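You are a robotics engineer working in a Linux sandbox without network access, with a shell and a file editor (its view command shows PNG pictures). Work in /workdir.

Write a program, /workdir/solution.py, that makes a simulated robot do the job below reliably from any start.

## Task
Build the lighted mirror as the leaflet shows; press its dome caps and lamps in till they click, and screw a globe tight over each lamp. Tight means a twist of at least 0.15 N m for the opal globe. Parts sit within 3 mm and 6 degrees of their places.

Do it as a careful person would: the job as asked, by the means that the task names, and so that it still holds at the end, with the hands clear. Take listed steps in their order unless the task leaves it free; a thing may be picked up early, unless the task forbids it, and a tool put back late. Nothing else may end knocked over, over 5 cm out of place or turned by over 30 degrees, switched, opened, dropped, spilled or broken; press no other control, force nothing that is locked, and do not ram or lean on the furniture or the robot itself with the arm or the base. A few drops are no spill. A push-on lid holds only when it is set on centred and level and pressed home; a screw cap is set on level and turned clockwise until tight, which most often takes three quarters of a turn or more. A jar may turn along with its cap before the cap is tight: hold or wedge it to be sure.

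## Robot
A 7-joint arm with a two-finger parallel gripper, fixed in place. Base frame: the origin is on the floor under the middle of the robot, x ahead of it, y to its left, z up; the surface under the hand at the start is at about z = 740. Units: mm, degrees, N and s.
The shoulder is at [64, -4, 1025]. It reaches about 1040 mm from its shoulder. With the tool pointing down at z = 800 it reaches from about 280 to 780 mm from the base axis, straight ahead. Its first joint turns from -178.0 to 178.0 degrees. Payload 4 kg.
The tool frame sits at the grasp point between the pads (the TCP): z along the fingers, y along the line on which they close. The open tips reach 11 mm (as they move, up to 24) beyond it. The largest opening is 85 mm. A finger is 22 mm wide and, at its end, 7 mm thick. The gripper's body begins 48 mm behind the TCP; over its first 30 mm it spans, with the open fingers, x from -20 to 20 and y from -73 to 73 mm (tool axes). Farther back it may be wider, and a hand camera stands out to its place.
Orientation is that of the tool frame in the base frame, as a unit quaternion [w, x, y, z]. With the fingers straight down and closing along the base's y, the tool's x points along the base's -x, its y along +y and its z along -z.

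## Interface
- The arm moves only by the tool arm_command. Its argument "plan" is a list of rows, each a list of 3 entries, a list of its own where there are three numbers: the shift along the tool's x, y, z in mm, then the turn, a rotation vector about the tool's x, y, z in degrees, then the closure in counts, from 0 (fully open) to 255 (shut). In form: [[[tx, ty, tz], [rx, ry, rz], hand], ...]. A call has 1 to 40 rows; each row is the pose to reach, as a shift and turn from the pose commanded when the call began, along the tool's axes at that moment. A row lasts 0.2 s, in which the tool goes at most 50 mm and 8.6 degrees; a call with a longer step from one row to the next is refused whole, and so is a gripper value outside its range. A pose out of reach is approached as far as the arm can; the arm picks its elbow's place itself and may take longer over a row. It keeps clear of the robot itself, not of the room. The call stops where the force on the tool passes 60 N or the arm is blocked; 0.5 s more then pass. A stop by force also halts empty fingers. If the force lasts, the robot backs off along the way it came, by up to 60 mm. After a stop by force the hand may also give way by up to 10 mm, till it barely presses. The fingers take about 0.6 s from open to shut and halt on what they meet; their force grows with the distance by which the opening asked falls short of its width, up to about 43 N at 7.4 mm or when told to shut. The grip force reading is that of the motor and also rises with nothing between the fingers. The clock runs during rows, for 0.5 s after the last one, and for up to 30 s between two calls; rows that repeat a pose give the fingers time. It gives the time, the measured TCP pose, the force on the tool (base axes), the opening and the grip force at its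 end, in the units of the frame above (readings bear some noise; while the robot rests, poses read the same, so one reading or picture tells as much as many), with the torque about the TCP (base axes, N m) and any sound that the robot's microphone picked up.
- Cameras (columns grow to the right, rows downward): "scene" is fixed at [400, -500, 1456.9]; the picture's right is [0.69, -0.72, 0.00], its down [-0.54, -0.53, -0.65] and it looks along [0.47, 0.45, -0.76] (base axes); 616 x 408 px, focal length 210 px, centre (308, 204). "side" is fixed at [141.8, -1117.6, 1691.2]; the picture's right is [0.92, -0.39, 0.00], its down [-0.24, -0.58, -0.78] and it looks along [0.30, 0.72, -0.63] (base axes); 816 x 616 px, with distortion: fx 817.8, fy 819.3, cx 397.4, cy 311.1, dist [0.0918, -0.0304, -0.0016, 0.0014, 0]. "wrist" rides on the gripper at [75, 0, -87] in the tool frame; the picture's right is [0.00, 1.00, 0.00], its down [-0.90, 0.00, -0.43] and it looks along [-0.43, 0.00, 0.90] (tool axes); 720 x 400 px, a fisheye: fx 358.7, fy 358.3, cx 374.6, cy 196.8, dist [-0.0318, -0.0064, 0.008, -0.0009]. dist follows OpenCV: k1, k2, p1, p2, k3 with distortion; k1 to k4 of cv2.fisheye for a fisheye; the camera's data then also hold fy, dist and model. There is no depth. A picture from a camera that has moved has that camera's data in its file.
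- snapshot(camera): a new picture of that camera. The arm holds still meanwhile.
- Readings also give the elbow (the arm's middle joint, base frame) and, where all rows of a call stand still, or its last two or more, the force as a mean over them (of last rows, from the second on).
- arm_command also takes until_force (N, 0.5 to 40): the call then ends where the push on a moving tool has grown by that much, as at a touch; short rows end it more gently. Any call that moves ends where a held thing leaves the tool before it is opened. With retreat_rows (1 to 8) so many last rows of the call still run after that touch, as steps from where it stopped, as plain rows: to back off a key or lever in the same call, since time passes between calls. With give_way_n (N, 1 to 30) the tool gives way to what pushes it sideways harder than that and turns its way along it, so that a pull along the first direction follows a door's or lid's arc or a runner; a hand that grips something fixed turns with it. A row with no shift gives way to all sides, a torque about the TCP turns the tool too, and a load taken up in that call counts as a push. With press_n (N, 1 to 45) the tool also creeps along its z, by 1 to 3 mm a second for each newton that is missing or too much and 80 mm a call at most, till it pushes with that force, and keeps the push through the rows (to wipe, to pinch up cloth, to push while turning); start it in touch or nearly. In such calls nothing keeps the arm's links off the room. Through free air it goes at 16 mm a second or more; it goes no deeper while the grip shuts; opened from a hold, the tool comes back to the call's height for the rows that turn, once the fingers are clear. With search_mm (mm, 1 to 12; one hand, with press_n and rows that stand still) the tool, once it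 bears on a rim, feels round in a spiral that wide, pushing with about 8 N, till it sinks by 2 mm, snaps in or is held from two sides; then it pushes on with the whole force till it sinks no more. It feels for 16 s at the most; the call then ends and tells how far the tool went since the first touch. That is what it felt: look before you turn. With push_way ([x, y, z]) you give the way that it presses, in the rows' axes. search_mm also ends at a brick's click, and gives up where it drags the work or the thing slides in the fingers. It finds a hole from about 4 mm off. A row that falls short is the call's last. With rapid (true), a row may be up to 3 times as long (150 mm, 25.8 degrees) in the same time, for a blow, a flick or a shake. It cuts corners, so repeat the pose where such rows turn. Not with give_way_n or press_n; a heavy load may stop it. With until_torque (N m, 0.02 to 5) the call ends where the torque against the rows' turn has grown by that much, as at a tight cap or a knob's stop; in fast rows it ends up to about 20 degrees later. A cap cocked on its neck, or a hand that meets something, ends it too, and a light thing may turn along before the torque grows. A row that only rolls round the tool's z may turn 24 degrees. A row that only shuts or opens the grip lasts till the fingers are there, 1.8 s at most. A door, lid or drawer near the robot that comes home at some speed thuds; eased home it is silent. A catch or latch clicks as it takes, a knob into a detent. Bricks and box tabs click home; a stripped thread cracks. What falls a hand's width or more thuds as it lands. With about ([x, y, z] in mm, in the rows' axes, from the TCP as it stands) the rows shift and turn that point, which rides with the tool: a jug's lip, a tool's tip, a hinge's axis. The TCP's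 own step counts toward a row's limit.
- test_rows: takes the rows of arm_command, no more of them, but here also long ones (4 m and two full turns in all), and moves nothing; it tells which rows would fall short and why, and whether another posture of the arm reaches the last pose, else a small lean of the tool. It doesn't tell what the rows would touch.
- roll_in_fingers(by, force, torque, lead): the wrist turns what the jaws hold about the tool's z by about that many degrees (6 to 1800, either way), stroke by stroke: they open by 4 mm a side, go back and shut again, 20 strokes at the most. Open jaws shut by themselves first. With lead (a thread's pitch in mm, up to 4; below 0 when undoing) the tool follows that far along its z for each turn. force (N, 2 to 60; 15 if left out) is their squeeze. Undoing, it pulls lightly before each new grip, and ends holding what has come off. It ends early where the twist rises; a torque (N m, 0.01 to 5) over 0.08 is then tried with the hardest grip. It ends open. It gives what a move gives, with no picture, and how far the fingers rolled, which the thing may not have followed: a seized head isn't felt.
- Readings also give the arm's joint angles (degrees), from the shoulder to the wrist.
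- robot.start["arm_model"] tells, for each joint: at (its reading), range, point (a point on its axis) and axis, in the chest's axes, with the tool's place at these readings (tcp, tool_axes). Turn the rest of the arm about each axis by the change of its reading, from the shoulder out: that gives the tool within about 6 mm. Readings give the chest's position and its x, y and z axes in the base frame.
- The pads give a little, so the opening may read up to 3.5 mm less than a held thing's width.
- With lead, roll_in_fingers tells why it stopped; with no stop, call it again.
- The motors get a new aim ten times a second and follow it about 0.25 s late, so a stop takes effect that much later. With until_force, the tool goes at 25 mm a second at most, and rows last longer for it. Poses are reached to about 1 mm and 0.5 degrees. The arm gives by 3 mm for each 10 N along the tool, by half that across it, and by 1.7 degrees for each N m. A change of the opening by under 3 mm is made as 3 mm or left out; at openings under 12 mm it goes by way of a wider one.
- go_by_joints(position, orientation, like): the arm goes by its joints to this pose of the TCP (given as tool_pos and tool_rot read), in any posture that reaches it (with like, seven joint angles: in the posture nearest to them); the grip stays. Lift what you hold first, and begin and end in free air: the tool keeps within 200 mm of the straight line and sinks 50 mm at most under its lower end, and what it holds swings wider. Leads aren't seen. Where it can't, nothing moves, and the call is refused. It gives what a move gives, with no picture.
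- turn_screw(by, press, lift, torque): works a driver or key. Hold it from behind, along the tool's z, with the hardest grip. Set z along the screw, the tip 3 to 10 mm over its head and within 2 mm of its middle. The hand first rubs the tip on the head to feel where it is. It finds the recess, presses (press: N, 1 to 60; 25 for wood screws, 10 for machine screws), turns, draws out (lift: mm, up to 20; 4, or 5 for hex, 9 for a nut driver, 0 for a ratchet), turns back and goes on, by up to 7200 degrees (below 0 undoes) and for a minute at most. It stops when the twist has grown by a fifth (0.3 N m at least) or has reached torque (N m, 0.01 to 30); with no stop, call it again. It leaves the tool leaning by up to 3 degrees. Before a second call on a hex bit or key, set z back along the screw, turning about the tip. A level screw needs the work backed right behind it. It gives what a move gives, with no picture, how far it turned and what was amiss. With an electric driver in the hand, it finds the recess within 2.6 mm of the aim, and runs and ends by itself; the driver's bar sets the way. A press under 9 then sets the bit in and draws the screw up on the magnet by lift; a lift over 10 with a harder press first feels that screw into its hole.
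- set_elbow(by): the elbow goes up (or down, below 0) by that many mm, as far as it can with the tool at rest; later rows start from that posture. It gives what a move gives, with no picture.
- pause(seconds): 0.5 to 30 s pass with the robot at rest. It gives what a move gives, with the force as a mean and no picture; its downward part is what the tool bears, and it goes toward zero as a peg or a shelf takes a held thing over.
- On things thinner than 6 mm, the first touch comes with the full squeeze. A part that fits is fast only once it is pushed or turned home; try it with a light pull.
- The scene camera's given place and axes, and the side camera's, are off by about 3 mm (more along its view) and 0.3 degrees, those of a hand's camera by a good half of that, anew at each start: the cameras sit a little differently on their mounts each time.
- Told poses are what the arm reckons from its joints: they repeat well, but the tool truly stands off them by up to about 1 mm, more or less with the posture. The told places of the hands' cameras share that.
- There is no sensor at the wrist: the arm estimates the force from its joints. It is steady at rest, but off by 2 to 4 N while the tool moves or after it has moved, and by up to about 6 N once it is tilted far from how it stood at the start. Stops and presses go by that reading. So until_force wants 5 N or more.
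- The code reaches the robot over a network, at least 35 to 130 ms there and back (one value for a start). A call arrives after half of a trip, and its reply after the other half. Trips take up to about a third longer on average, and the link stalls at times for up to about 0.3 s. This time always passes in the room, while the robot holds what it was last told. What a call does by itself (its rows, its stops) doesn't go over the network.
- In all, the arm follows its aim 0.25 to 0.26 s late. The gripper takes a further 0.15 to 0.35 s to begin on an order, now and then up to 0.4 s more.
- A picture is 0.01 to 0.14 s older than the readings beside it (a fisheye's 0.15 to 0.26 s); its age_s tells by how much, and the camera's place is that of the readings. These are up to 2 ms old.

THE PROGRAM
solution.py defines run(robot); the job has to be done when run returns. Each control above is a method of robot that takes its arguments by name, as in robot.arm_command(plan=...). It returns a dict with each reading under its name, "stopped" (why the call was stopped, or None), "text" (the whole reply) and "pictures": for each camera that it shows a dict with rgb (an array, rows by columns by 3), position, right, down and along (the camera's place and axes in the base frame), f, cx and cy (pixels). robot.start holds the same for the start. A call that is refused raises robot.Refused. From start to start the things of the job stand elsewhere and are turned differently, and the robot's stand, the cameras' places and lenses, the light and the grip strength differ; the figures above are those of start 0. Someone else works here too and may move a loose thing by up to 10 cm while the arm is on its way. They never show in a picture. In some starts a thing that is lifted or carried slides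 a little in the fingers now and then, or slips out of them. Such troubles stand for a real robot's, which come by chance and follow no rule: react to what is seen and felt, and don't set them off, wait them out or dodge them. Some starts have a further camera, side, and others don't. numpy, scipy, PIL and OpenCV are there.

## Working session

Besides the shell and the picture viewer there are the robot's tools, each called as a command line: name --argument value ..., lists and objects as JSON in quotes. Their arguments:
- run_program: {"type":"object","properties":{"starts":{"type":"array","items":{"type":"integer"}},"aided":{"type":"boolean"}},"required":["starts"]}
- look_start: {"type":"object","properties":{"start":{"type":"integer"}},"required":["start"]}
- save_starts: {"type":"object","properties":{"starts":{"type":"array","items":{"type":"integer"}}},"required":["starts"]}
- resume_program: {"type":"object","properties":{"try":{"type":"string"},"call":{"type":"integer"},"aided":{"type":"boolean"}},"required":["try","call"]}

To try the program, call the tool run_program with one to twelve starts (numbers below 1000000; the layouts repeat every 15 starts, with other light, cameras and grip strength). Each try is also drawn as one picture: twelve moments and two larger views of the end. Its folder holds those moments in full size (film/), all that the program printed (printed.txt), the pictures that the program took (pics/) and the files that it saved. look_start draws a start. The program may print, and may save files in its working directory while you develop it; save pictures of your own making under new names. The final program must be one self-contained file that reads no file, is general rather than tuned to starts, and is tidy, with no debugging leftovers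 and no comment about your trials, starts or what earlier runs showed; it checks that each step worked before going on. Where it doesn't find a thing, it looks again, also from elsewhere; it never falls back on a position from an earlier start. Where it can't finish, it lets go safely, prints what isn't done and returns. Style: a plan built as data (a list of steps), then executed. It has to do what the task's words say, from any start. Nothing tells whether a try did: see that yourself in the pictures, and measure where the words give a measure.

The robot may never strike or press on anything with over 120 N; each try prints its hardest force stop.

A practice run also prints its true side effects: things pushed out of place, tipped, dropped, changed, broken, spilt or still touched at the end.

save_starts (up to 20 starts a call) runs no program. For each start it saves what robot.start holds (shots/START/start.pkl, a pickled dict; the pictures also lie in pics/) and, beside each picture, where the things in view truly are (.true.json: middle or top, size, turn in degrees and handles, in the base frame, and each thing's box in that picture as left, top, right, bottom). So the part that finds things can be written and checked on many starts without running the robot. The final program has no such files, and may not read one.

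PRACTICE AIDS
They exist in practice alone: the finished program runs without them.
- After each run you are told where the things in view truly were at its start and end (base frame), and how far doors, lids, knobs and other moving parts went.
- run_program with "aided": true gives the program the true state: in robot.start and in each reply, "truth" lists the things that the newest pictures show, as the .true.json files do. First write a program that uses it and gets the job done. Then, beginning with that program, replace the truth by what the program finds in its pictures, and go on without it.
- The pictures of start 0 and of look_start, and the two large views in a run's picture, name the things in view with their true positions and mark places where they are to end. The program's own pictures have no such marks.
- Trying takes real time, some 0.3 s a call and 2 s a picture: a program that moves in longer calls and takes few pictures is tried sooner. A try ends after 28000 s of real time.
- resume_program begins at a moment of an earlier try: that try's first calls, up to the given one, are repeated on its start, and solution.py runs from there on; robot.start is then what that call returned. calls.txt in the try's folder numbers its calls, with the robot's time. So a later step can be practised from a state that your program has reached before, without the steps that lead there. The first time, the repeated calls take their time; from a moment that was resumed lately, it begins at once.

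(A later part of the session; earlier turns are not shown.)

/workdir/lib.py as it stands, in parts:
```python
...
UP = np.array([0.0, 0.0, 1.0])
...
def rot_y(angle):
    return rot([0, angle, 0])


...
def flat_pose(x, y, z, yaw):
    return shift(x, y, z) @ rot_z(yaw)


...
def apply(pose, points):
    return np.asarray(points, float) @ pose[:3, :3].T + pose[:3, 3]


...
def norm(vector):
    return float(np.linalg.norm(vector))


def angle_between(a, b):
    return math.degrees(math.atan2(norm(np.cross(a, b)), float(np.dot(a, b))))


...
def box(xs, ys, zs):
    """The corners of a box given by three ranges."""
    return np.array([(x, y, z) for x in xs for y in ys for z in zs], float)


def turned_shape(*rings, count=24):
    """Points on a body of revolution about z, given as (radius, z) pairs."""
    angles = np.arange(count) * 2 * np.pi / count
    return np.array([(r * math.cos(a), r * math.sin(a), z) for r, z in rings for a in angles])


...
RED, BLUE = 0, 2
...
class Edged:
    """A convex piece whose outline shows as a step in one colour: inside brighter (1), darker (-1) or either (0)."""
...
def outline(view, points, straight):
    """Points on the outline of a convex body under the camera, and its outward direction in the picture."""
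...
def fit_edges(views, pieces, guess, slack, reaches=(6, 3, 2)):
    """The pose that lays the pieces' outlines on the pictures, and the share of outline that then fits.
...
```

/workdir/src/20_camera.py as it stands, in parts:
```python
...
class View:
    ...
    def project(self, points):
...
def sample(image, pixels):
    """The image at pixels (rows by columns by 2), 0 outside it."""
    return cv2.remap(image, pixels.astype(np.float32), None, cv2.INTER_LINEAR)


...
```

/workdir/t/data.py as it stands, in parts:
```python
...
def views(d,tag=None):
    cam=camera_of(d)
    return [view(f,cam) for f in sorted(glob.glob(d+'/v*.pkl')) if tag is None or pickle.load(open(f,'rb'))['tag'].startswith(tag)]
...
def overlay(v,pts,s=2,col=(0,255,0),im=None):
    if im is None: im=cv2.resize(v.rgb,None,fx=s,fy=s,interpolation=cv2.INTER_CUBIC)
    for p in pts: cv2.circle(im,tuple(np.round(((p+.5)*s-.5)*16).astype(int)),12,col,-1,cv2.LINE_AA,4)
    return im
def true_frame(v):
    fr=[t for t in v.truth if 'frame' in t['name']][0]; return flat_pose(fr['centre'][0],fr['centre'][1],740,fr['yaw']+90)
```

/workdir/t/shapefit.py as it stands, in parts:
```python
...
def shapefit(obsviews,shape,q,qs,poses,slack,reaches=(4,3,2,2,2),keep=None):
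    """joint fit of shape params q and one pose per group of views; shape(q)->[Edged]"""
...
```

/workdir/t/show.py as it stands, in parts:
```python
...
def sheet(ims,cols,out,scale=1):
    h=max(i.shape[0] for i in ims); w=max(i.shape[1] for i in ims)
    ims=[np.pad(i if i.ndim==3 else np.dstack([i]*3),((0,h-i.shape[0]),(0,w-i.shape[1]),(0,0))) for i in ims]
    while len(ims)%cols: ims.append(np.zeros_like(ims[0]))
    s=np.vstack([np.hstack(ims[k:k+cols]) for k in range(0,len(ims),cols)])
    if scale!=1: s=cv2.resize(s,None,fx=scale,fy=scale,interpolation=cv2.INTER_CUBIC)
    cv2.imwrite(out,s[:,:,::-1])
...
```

View /workdir/v/a.png

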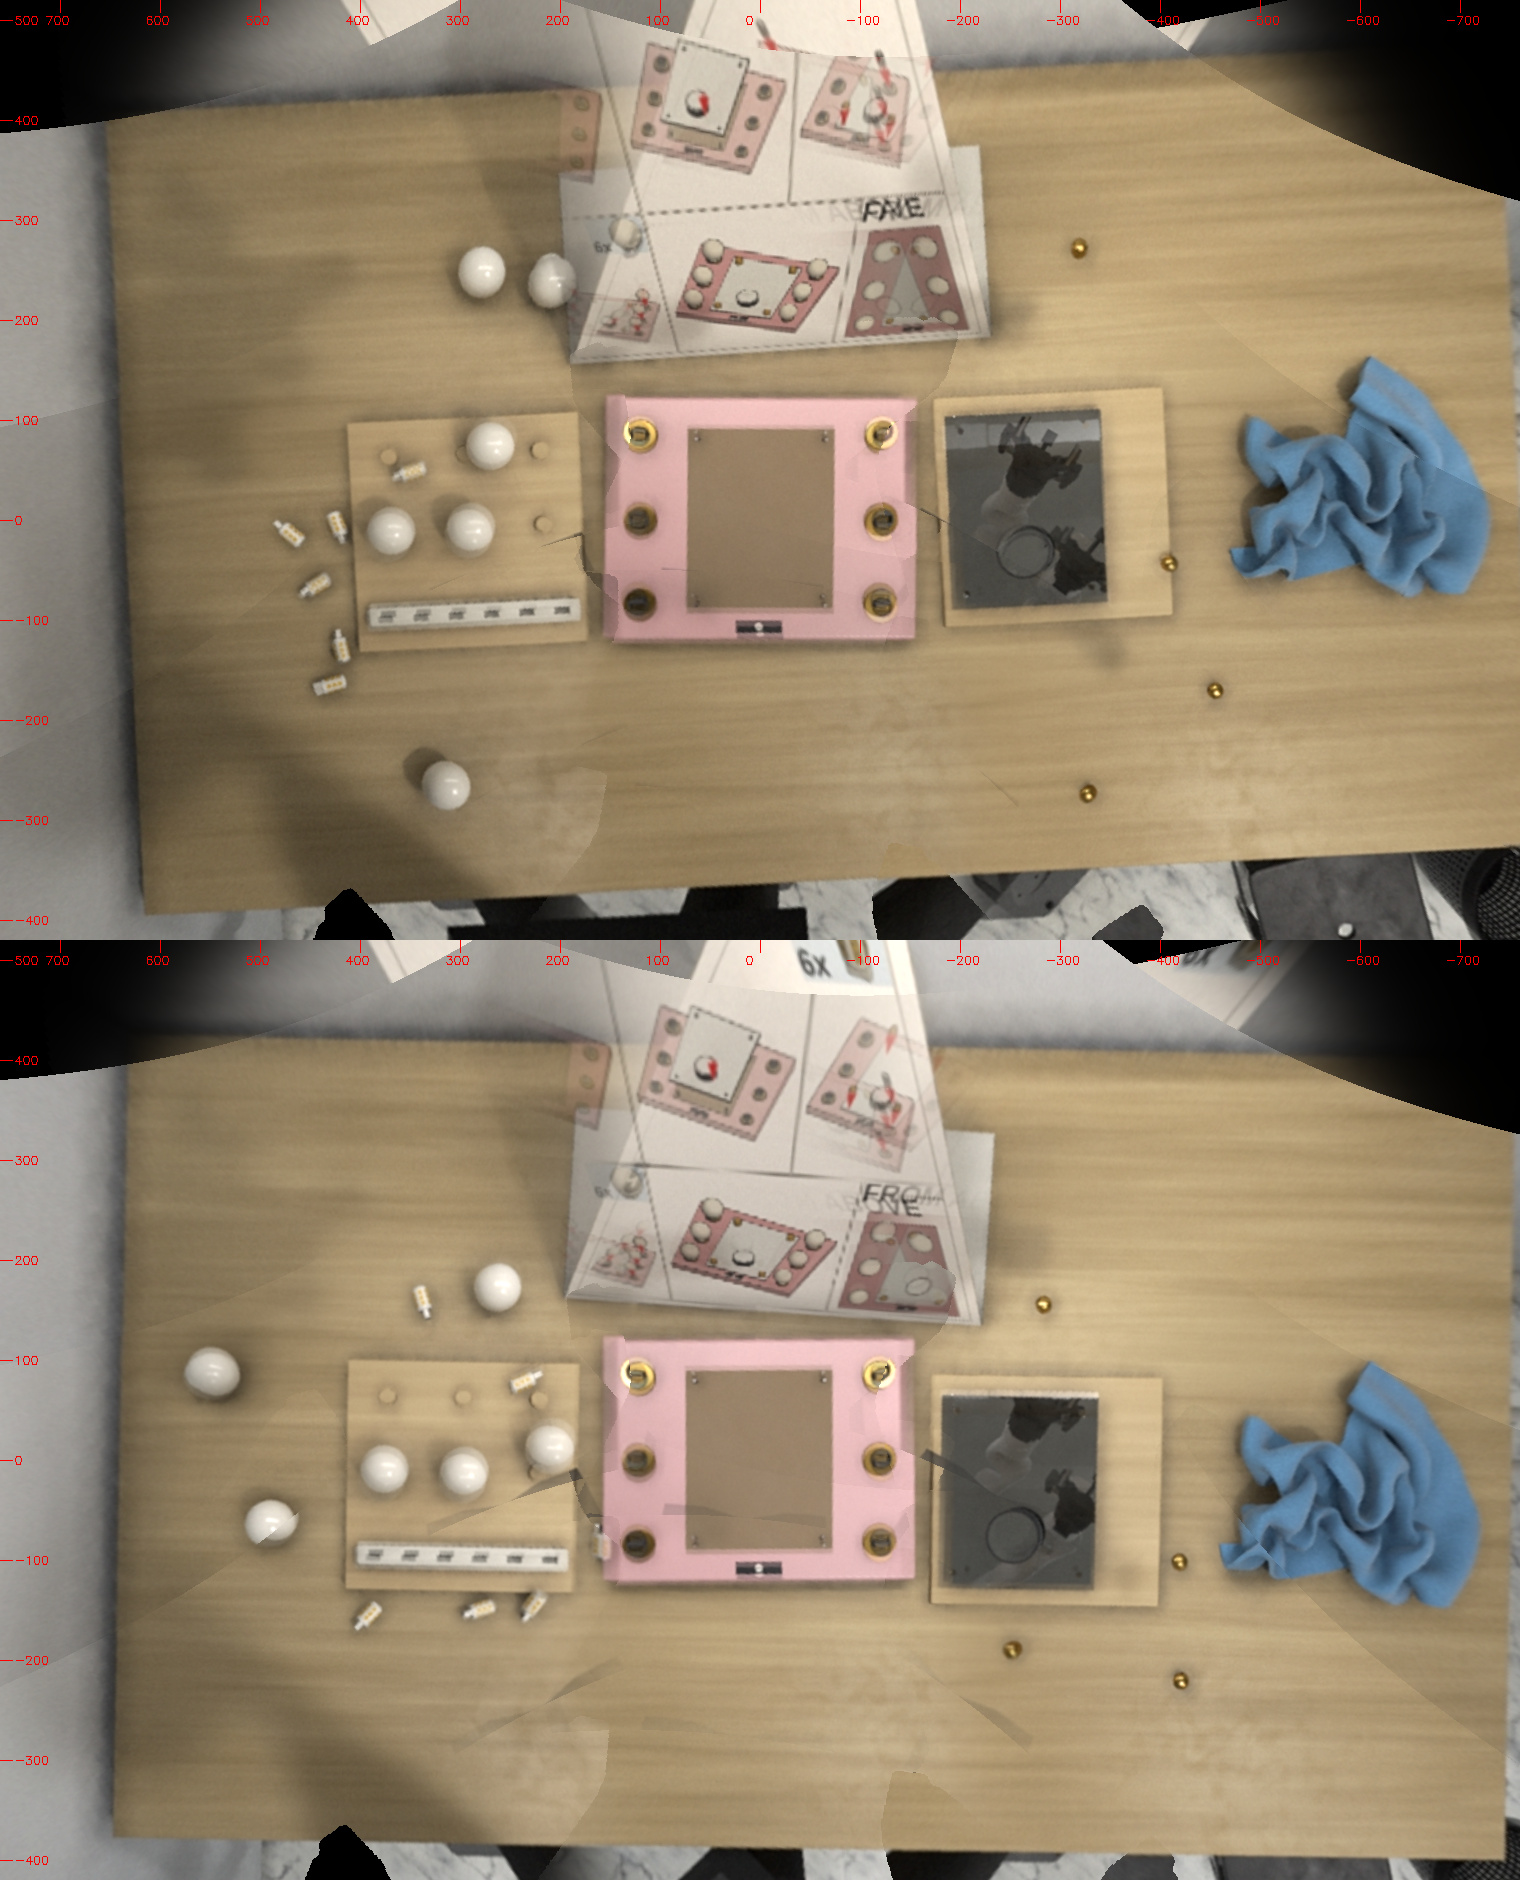

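```bash
cd /workdir && cat > t/f4.py <<'P'
from t.shapefit import *
vs=views('runs/008_start5'); F=true_frame(vs[5])
def near(p,d,amax=60): return [v for v in vs if norm(v.eye-p)<d and angle_between(v.eye-p,UP)<amax and sample(v.clear,v.project(p)[None,None]).min()>0]
# tray
T=F@flat_pose(-15,298,0,-1)
def tray(q):
    rx,rw,rl,rh,S,px,p0,py,pr,ph=q
    return [Edged(box((rx-rw,rx+rw),(-rl,rl),(8,rh)),BLUE,1),Edged(box((-S,S),(-S,S),(8,)),RED,1)]+[Edged(turned_shape((pr,ph))+[x,y,0],RED,1,False) for x in(px,p0) for y in(-py,0,py) if x>30 or y<-30]
V=near(T[:3,3],330)[:12]; q=[-81,11,105,16,114,77,3,74,8,14]
P=[fit_edges([v],tray(q)[:2],T,np.array([4,4,1,.1,.1,2]),(8,4,2))[0] for v in V]
q,P=shapefit([[v] for v in V],tray,q,np.ones(10)*3,P,np.array([3,3,.3,.1,.1,1]),(4,3,2,2)); ims=[]
for v,p in list(zip(V,P))[:2]:
    im=None
    for e in tray(q): im=overlay(v,v.project(outline(v,apply(p,e.points),e.straight)[0]),1.35,im=im)
    ims.append(im)
# pane and board
pn=[t for v in vs for t in v.truth if 'pane' in t['name']][0]; T=flat_pose(*pn['centre'][:2],756,pn['yaw']+90)
def pane(q):
    a,b,bx,br,bh,oy,ox,S=q
    return [Edged(box((-a,a),(-b,b),(0,4)),RED,0),Edged(turned_shape((br,bh),count=48)+[bx,0,0],RED,0,False),Edged(box((ox-S,ox+S),(oy-S,oy+S),(-8,)),RED,1)]
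V=near(T[:3,3],430,50); q=[95,75,-40,24,22,-27,0,114]
P=[fit_edges([v],pane(q)[:1],T,np.array([4,4,1,.1,.1,2]),(8,4,2))[0] for v in V]
q,P=shapefit([[v] for v in V],pane,q,np.ones(8)*3,P,np.array([3,3,.5,.1,.1,1]),(4,3,2,2))
v,p=[(v,p) for v,p in zip(V,P) if v.tag=='pane'][1]; im=None
for e in pane(q): im=overlay(v,v.project(outline(v,apply(p,e.points),e.straight)[0]),1.35,im=im)
ims.append(im)
# leaflet
L=F@flat_pose(149,-14,0,-3.8); v=vs[9]; im=None
for lean,c in((25,(255,0,0)),(30,(0,255,0))):
    pts=[apply(L@rot_y(lean),[0,y,z]) for y in(-208,208) for z in range(0,300,5)]+[apply(L,[x,y,0]) for y in(-208,208) for x in range(0,191,5)]
    im=overlay(v,v.project(np.array(pts)),1.35,c,im)
ims.append(im)
sheet(ims,2,'v/a.png')
P
python3 -m t.f4
```

```text
[-81.33   9.58 102.8   18.1  114.16  78.47   4.23  74.02   8.17  13.69] 0.205
[-81.22   9.18 102.31  18.93 114.08  78.17   4.22  73.99   8.16  13.66] 0.197
[-81.14   9.23 102.31  19.05 114.13  78.22   4.29  74.02   8.15  13.64] 0.197
[-81.09   9.22 102.25  19.15 114.13  78.21   4.19  74.02   8.15  13.61] 0.203
[ 95.18  75.13 -41.19  24.27  21.11 -25.46  -0.26 114.54] 0.227
[ 94.6   74.64 -41.38  24.01  20.68 -25.14  -0.14 113.8 ] 0.199
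[ 94.19  74.29 -41.7   23.64  20.58 -25.01  -0.14 113.28] 0.183
[ 94.51  74.56 -42.35  23.45  20.55 -25.07  -0.14 113.66] 0.182
```

View /workdir/v/a.png

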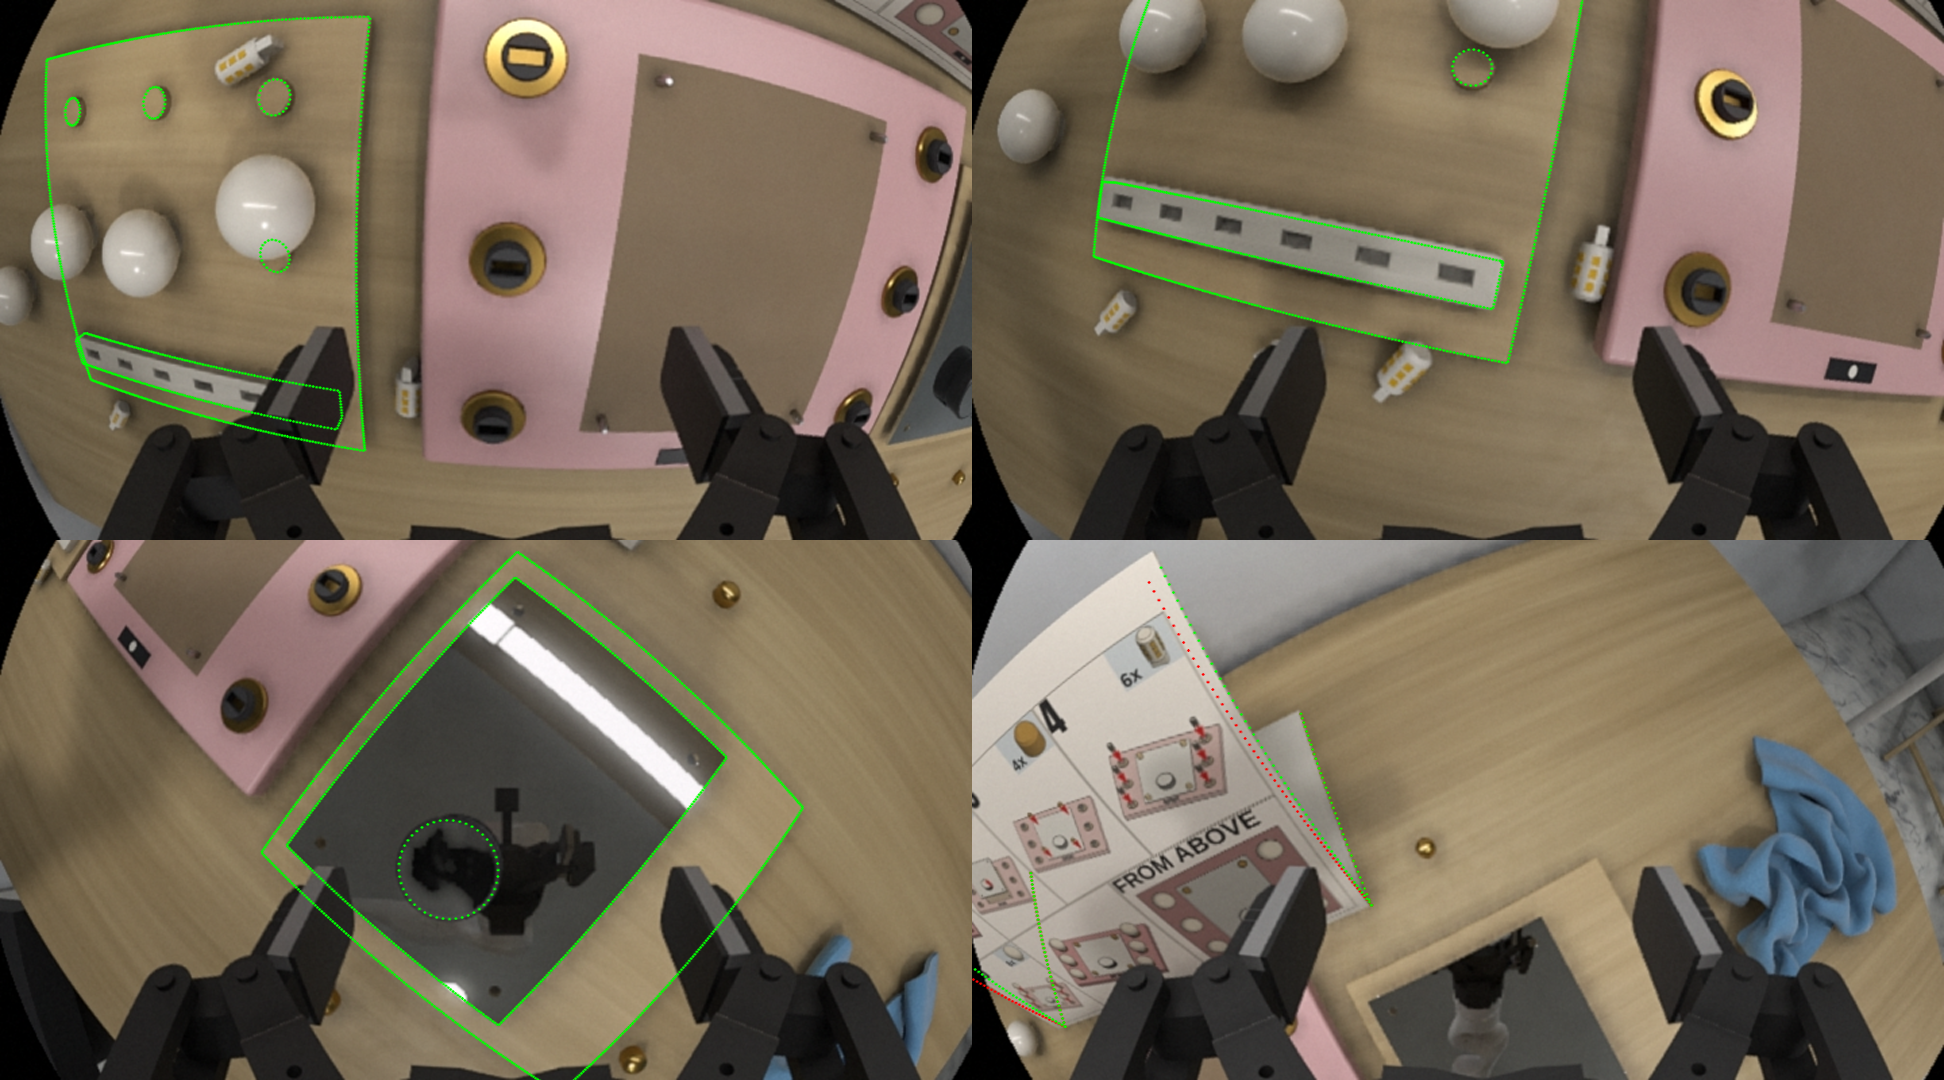

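```bash
cd /workdir; ls; ls src t; cat mk.sh; wc -l src/*
```

```text
__pycache__
lib.py
mk.sh
pics
runs
shots
solution.py
src
start0
t
v
src:
00_head.py
05_sizes.py
10_geometry.py
15_hand.py
20_camera.py
25_fitting.py
50_arm.py

t:
a.py
b.py
base.py
c1.py
c2.py
c3.py
cam.py
data.py
dev.py
e1.py
e2.py
e3.py
e4.py
f1.py
f2.py
f3.py
f4.py
m1.py
m2.py
o1.py
p1.py
p2.py
p3.py
shapefit.py
show.py
z.py
#!/bin/bash
# usage: ./mk.sh [dev files appended]
cd /workdir; python3 - "$@" <<'P'
import sys,glob
parts=[open(f).read().strip('\n') for f in sorted(glob.glob('src/*.py'))]
open('lib.py','w').write('\n\n\n'.join(parts)+'\n')
open('solution.py','w').write('\n\n\n'.join(parts+[open(f).read().strip('\n') for f in sys.argv[1:]])+'\n')
P
python3 -m py_compile solution.py
   17 src/00_head.py
    5 src/05_sizes.py
  105 src/10_geometry.py
   32 src/15_hand.py
   83 src/20_camera.py
  164 src/25_fitting.py
  161 src/50_arm.py
  567 total
```

```bash
cd /workdir; cat src/00_head.py src/05_sizes.py src/10_geometry.py src/15_hand.py src/20_camera.py
```

```text
"""Builds the lighted mirror: pane, dome caps, capsule lamps, opal globes.

Lengths are in mm, angles in degrees, and a pose is a 4 x 4 matrix in the base frame.
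"""
import math
from dataclasses import dataclass
from functools import cached_property

import cv2
import numpy as np
from scipy import ndimage
from scipy.optimize import least_squares
from scipy.spatial.transform import Rotation


class Trouble(Exception):
    """A step did not work."""
# ---------------------------------------------------------------- sizes

UPPER_ARM, FOREARM, WRIST_TO_TCP = 420.8, 314.3, 309.5
PAD_HALF, PAD_THICK, PAD_LENGTH = 11.0, 7.0, 37.5
LENS_RADIUS = 1.0
# ---------------------------------------------------------------- geometry

UP = np.array([0.0, 0.0, 1.0])


def rot(vector):
    """The pose that turns by a rotation vector."""
    pose = np.eye(4)
    pose[:3, :3] = cv2.Rodrigues(np.radians(np.asarray(vector, float)))[0]
    return pose


def rot_x(angle):
    return rot([angle, 0, 0])


def rot_y(angle):
    return rot([0, angle, 0])


def rot_z(angle):
    return rot([0, 0, angle])


def shift(x, y, z):
    pose = np.eye(4)
    pose[:3, 3] = x, y, z
    return pose


def flat_pose(x, y, z, yaw):
    return shift(x, y, z) @ rot_z(yaw)


def inverse(pose):
    return np.linalg.inv(pose)


def apply(pose, points):
    return np.asarray(points, float) @ pose[:3, :3].T + pose[:3, 3]


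def turn_of(pose):
    """The rotation vector of a pose."""
    return Rotation.from_matrix(pose[:3, :3]).as_rotvec(degrees=True)


def nudge(six):
    """The pose made of a shift (three numbers) and a rotation vector (three more)."""
    return shift(*six[:3]) @ rot(six[3:6])


def raised(pose, by):
    return shift(0, 0, by) @ pose


def turned_at(pose, turn, point):
    """The pose after a turn (base axes) about a point."""
    return shift(*point) @ turn @ shift(*-np.asarray(point)) @ pose


def bearing(vector):
    return math.degrees(math.atan2(vector[1], vector[0]))


def wrap(angle, period=360.0):
    return (angle + period / 2) % period - period / 2


def norm(vector):
    return float(np.linalg.norm(vector))


def angle_between(a, b):
    return math.degrees(math.atan2(norm(np.cross(a, b)), float(np.dot(a, b))))


def swing(a, b):
    """The least turn that takes direction a to direction b."""
    axis = np.cross(a, b)
    if norm(axis) < 1e-9:
        axis = np.array([1.0, 0.0, 0.0])
    return rot(axis / norm(axis) * angle_between(a, b))


def hand_turn(heading, pitch=0.0):
    """Fingers down with the camera toward heading; a positive pitch lifts the camera's side."""
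    return rot_z(heading) @ rot_y(-pitch) @ rot_x(180)


def lean_and_heading(pose):
    """Splits a tool pose into its lean from the vertical (a rotation vector) and its heading."""
    lean = swing(-UP, pose[:3, 2])
    return turn_of(lean), bearing((lean.T @ pose)[:3, 0])


def box(xs, ys, zs):
    """The corners of a box given by three ranges."""
    return np.array([(x, y, z) for x in xs for y in ys for z in zs], float)


def turned_shape(*rings, count=24):
    """Points on a body of revolution about z, given as (radius, z) pairs."""
    angles = np.arange(count) * 2 * np.pi / count
    return np.array([(r * math.cos(a), r * math.sin(a), z) for r, z in rings for a in angles])
# ---------------------------------------------------------------- the hand's shape (tool axes)

def tip_of(width):
    """How far the finger tips reach beyond the TCP."""
    return 24.2 - 57.15 * (1 - math.cos(math.asin((width / 2 - 5.3) / 57.15)))


def both_sides(pieces):
    return [piece * [1, side, 1] for piece in pieces for side in (1, -1)]


def pads(width):
    """The pads as they look, with their bevelled tips."""
    face = (10.93, -PAD_LENGTH), (10.93, -3.5), (8.1, 0)
    return both_sides([np.array([(side * x, width / 2 + y, tip_of(width) + z)
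                                 for x, z in face for side in (1, -1) for y in (0.13, 6.68)])])


def finger_pieces(width):
    """The fingers as convex pieces, each given by its corners."""
    inner, tip = width / 2, tip_of(width)

    def prism(half, *corners):
        return np.array([(x, y, z) for x in (-half, half) for y, z in corners])

    knuckle = 62 + width * 0.08, -64 - width * 0.28
    return pads(width) + both_sides([
        prism(7.5, (inner + 7, tip - 3), (inner + 12, tip - 3), (inner + 14.5, tip - 7), (inner + 30, tip - 43),
              (inner + 7, tip - 43)),
        prism(14, (inner + 2, tip - 35), (inner + 14, tip - 35), (inner + 30, tip - 41), (inner + 33, tip - 47),
              knuckle, (inner + 2, tip - 55)),
        prism(20, (inner + 1, tip - 50), (inner + 15, tip - 50), (knuckle[0] - 8, knuckle[1] - 12), (6, -90))])
# ---------------------------------------------------------------- the hand's camera

class Camera:
    """What all pictures share: the lens, the camera's place on the hand, and the colour of the wood."""

    def __init__(self, picture, tool):
        u, _, vt = np.linalg.svd(np.column_stack([picture[k] for k in ("right", "down", "along")]))
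        told = shift(*picture["position"])
        told[:3, :3] = u @ vt
        self.mount = inverse(tool) @ told
        self.focal = np.array([picture["f"], picture["fy"]])
        self.centre = np.array([picture["cx"], picture["cy"]])
        self.distortion = picture["dist"]
        self.wood = np.ones(2, np.float32)


class View:
    """A fisheye picture with the place of the hand that took it."""

    def __init__(self, camera, rgb, tool, width):
        self.camera, self.rgb, self.tool, self.width = camera, np.ascontiguousarray(rgb), tool, width

    @property
    def pose(self):
        return self.tool @ self.camera.mount

    @property
    def eye(self):
        return self.pose[:3, 3]

    def project(self, points):
        pose, k = self.pose, self.camera.distortion
        local = (np.asarray(points, float) - pose[:3, 3]) @ pose[:3, :3]
        radius = np.hypot(local[..., 0], local[..., 1]) + 1e-9
        angle = np.arctan2(radius, local[..., 2])
        square = np.minimum(angle, 1.3) ** 2
        bent = angle * (1 + square * (k[0] + square * (k[1] + square * (k[2] + square * k[3]))))
        return local[..., :2] * (bent / radius)[..., None] * self.camera.focal + self.camera.centre

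    @cached_property
    def colour(self):
        """Red and blue over green: shade and exposure drop out."""
        smooth = cv2.GaussianBlur(self.rgb.astype(np.float32), (0, 0), 0.6) + 4
        return smooth[..., ::2] / smooth[..., 1:2]

    @cached_property
    def tint(self):
        """How much more red and blue than the wood each pixel holds."""
        return self.colour / self.camera.wood - 1

    @cached_property
    def clear(self):
        """1 where the picture shows the room, 0 on the fingers and outside the lens."""
        height, width = self.rgb.shape[:2]
        rows, columns = np.mgrid[:height, :width]
        (cx, cy), focal = self.camera.centre, self.camera.focal[0]
        mask = (np.hypot(columns - cx, rows - cy) < LENS_RADIUS * focal).astype(np.uint8)
        for piece in finger_pieces(self.width):
            self.paint(mask, apply(self.tool, piece), 0, margin=2)
        mask[[0, 1, -2, -1]] = mask[:, [0, 1, -2, -1]] = 0
        return mask

    def paint(self, image, points, value, margin=0):
        """Fills the outline of a small convex body."""
        hull = np.round(cv2.convexHull(self.project(points).astype(np.float32))).astype(np.int32)
        cv2.fillConvexPoly(image, hull, value)
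        if margin:
            cv2.polylines(image, [hull], True, value, 2 * margin)


def sample(image, pixels):
    """The image at pixels (rows by columns by 2), 0 outside it."""
    return cv2.remap(image, pixels.astype(np.float32), None, cv2.INTER_LINEAR)


def wood_colour(views):
    """The commonest warm colour of these pictures."""
    colours = np.concatenate([v.colour[(v.clear > 0) & (v.rgb[..., 1] > 50)][::7] for v in views])
    colours = colours[colours[:, 0] - colours[:, 1] > 0.25]
    if len(colours) < 500:
        raise Trouble("no table in sight")
    wood = np.median(colours, 0)
    return np.median(colours[np.abs(colours - wood).max(1) < 0.1], 0)
```

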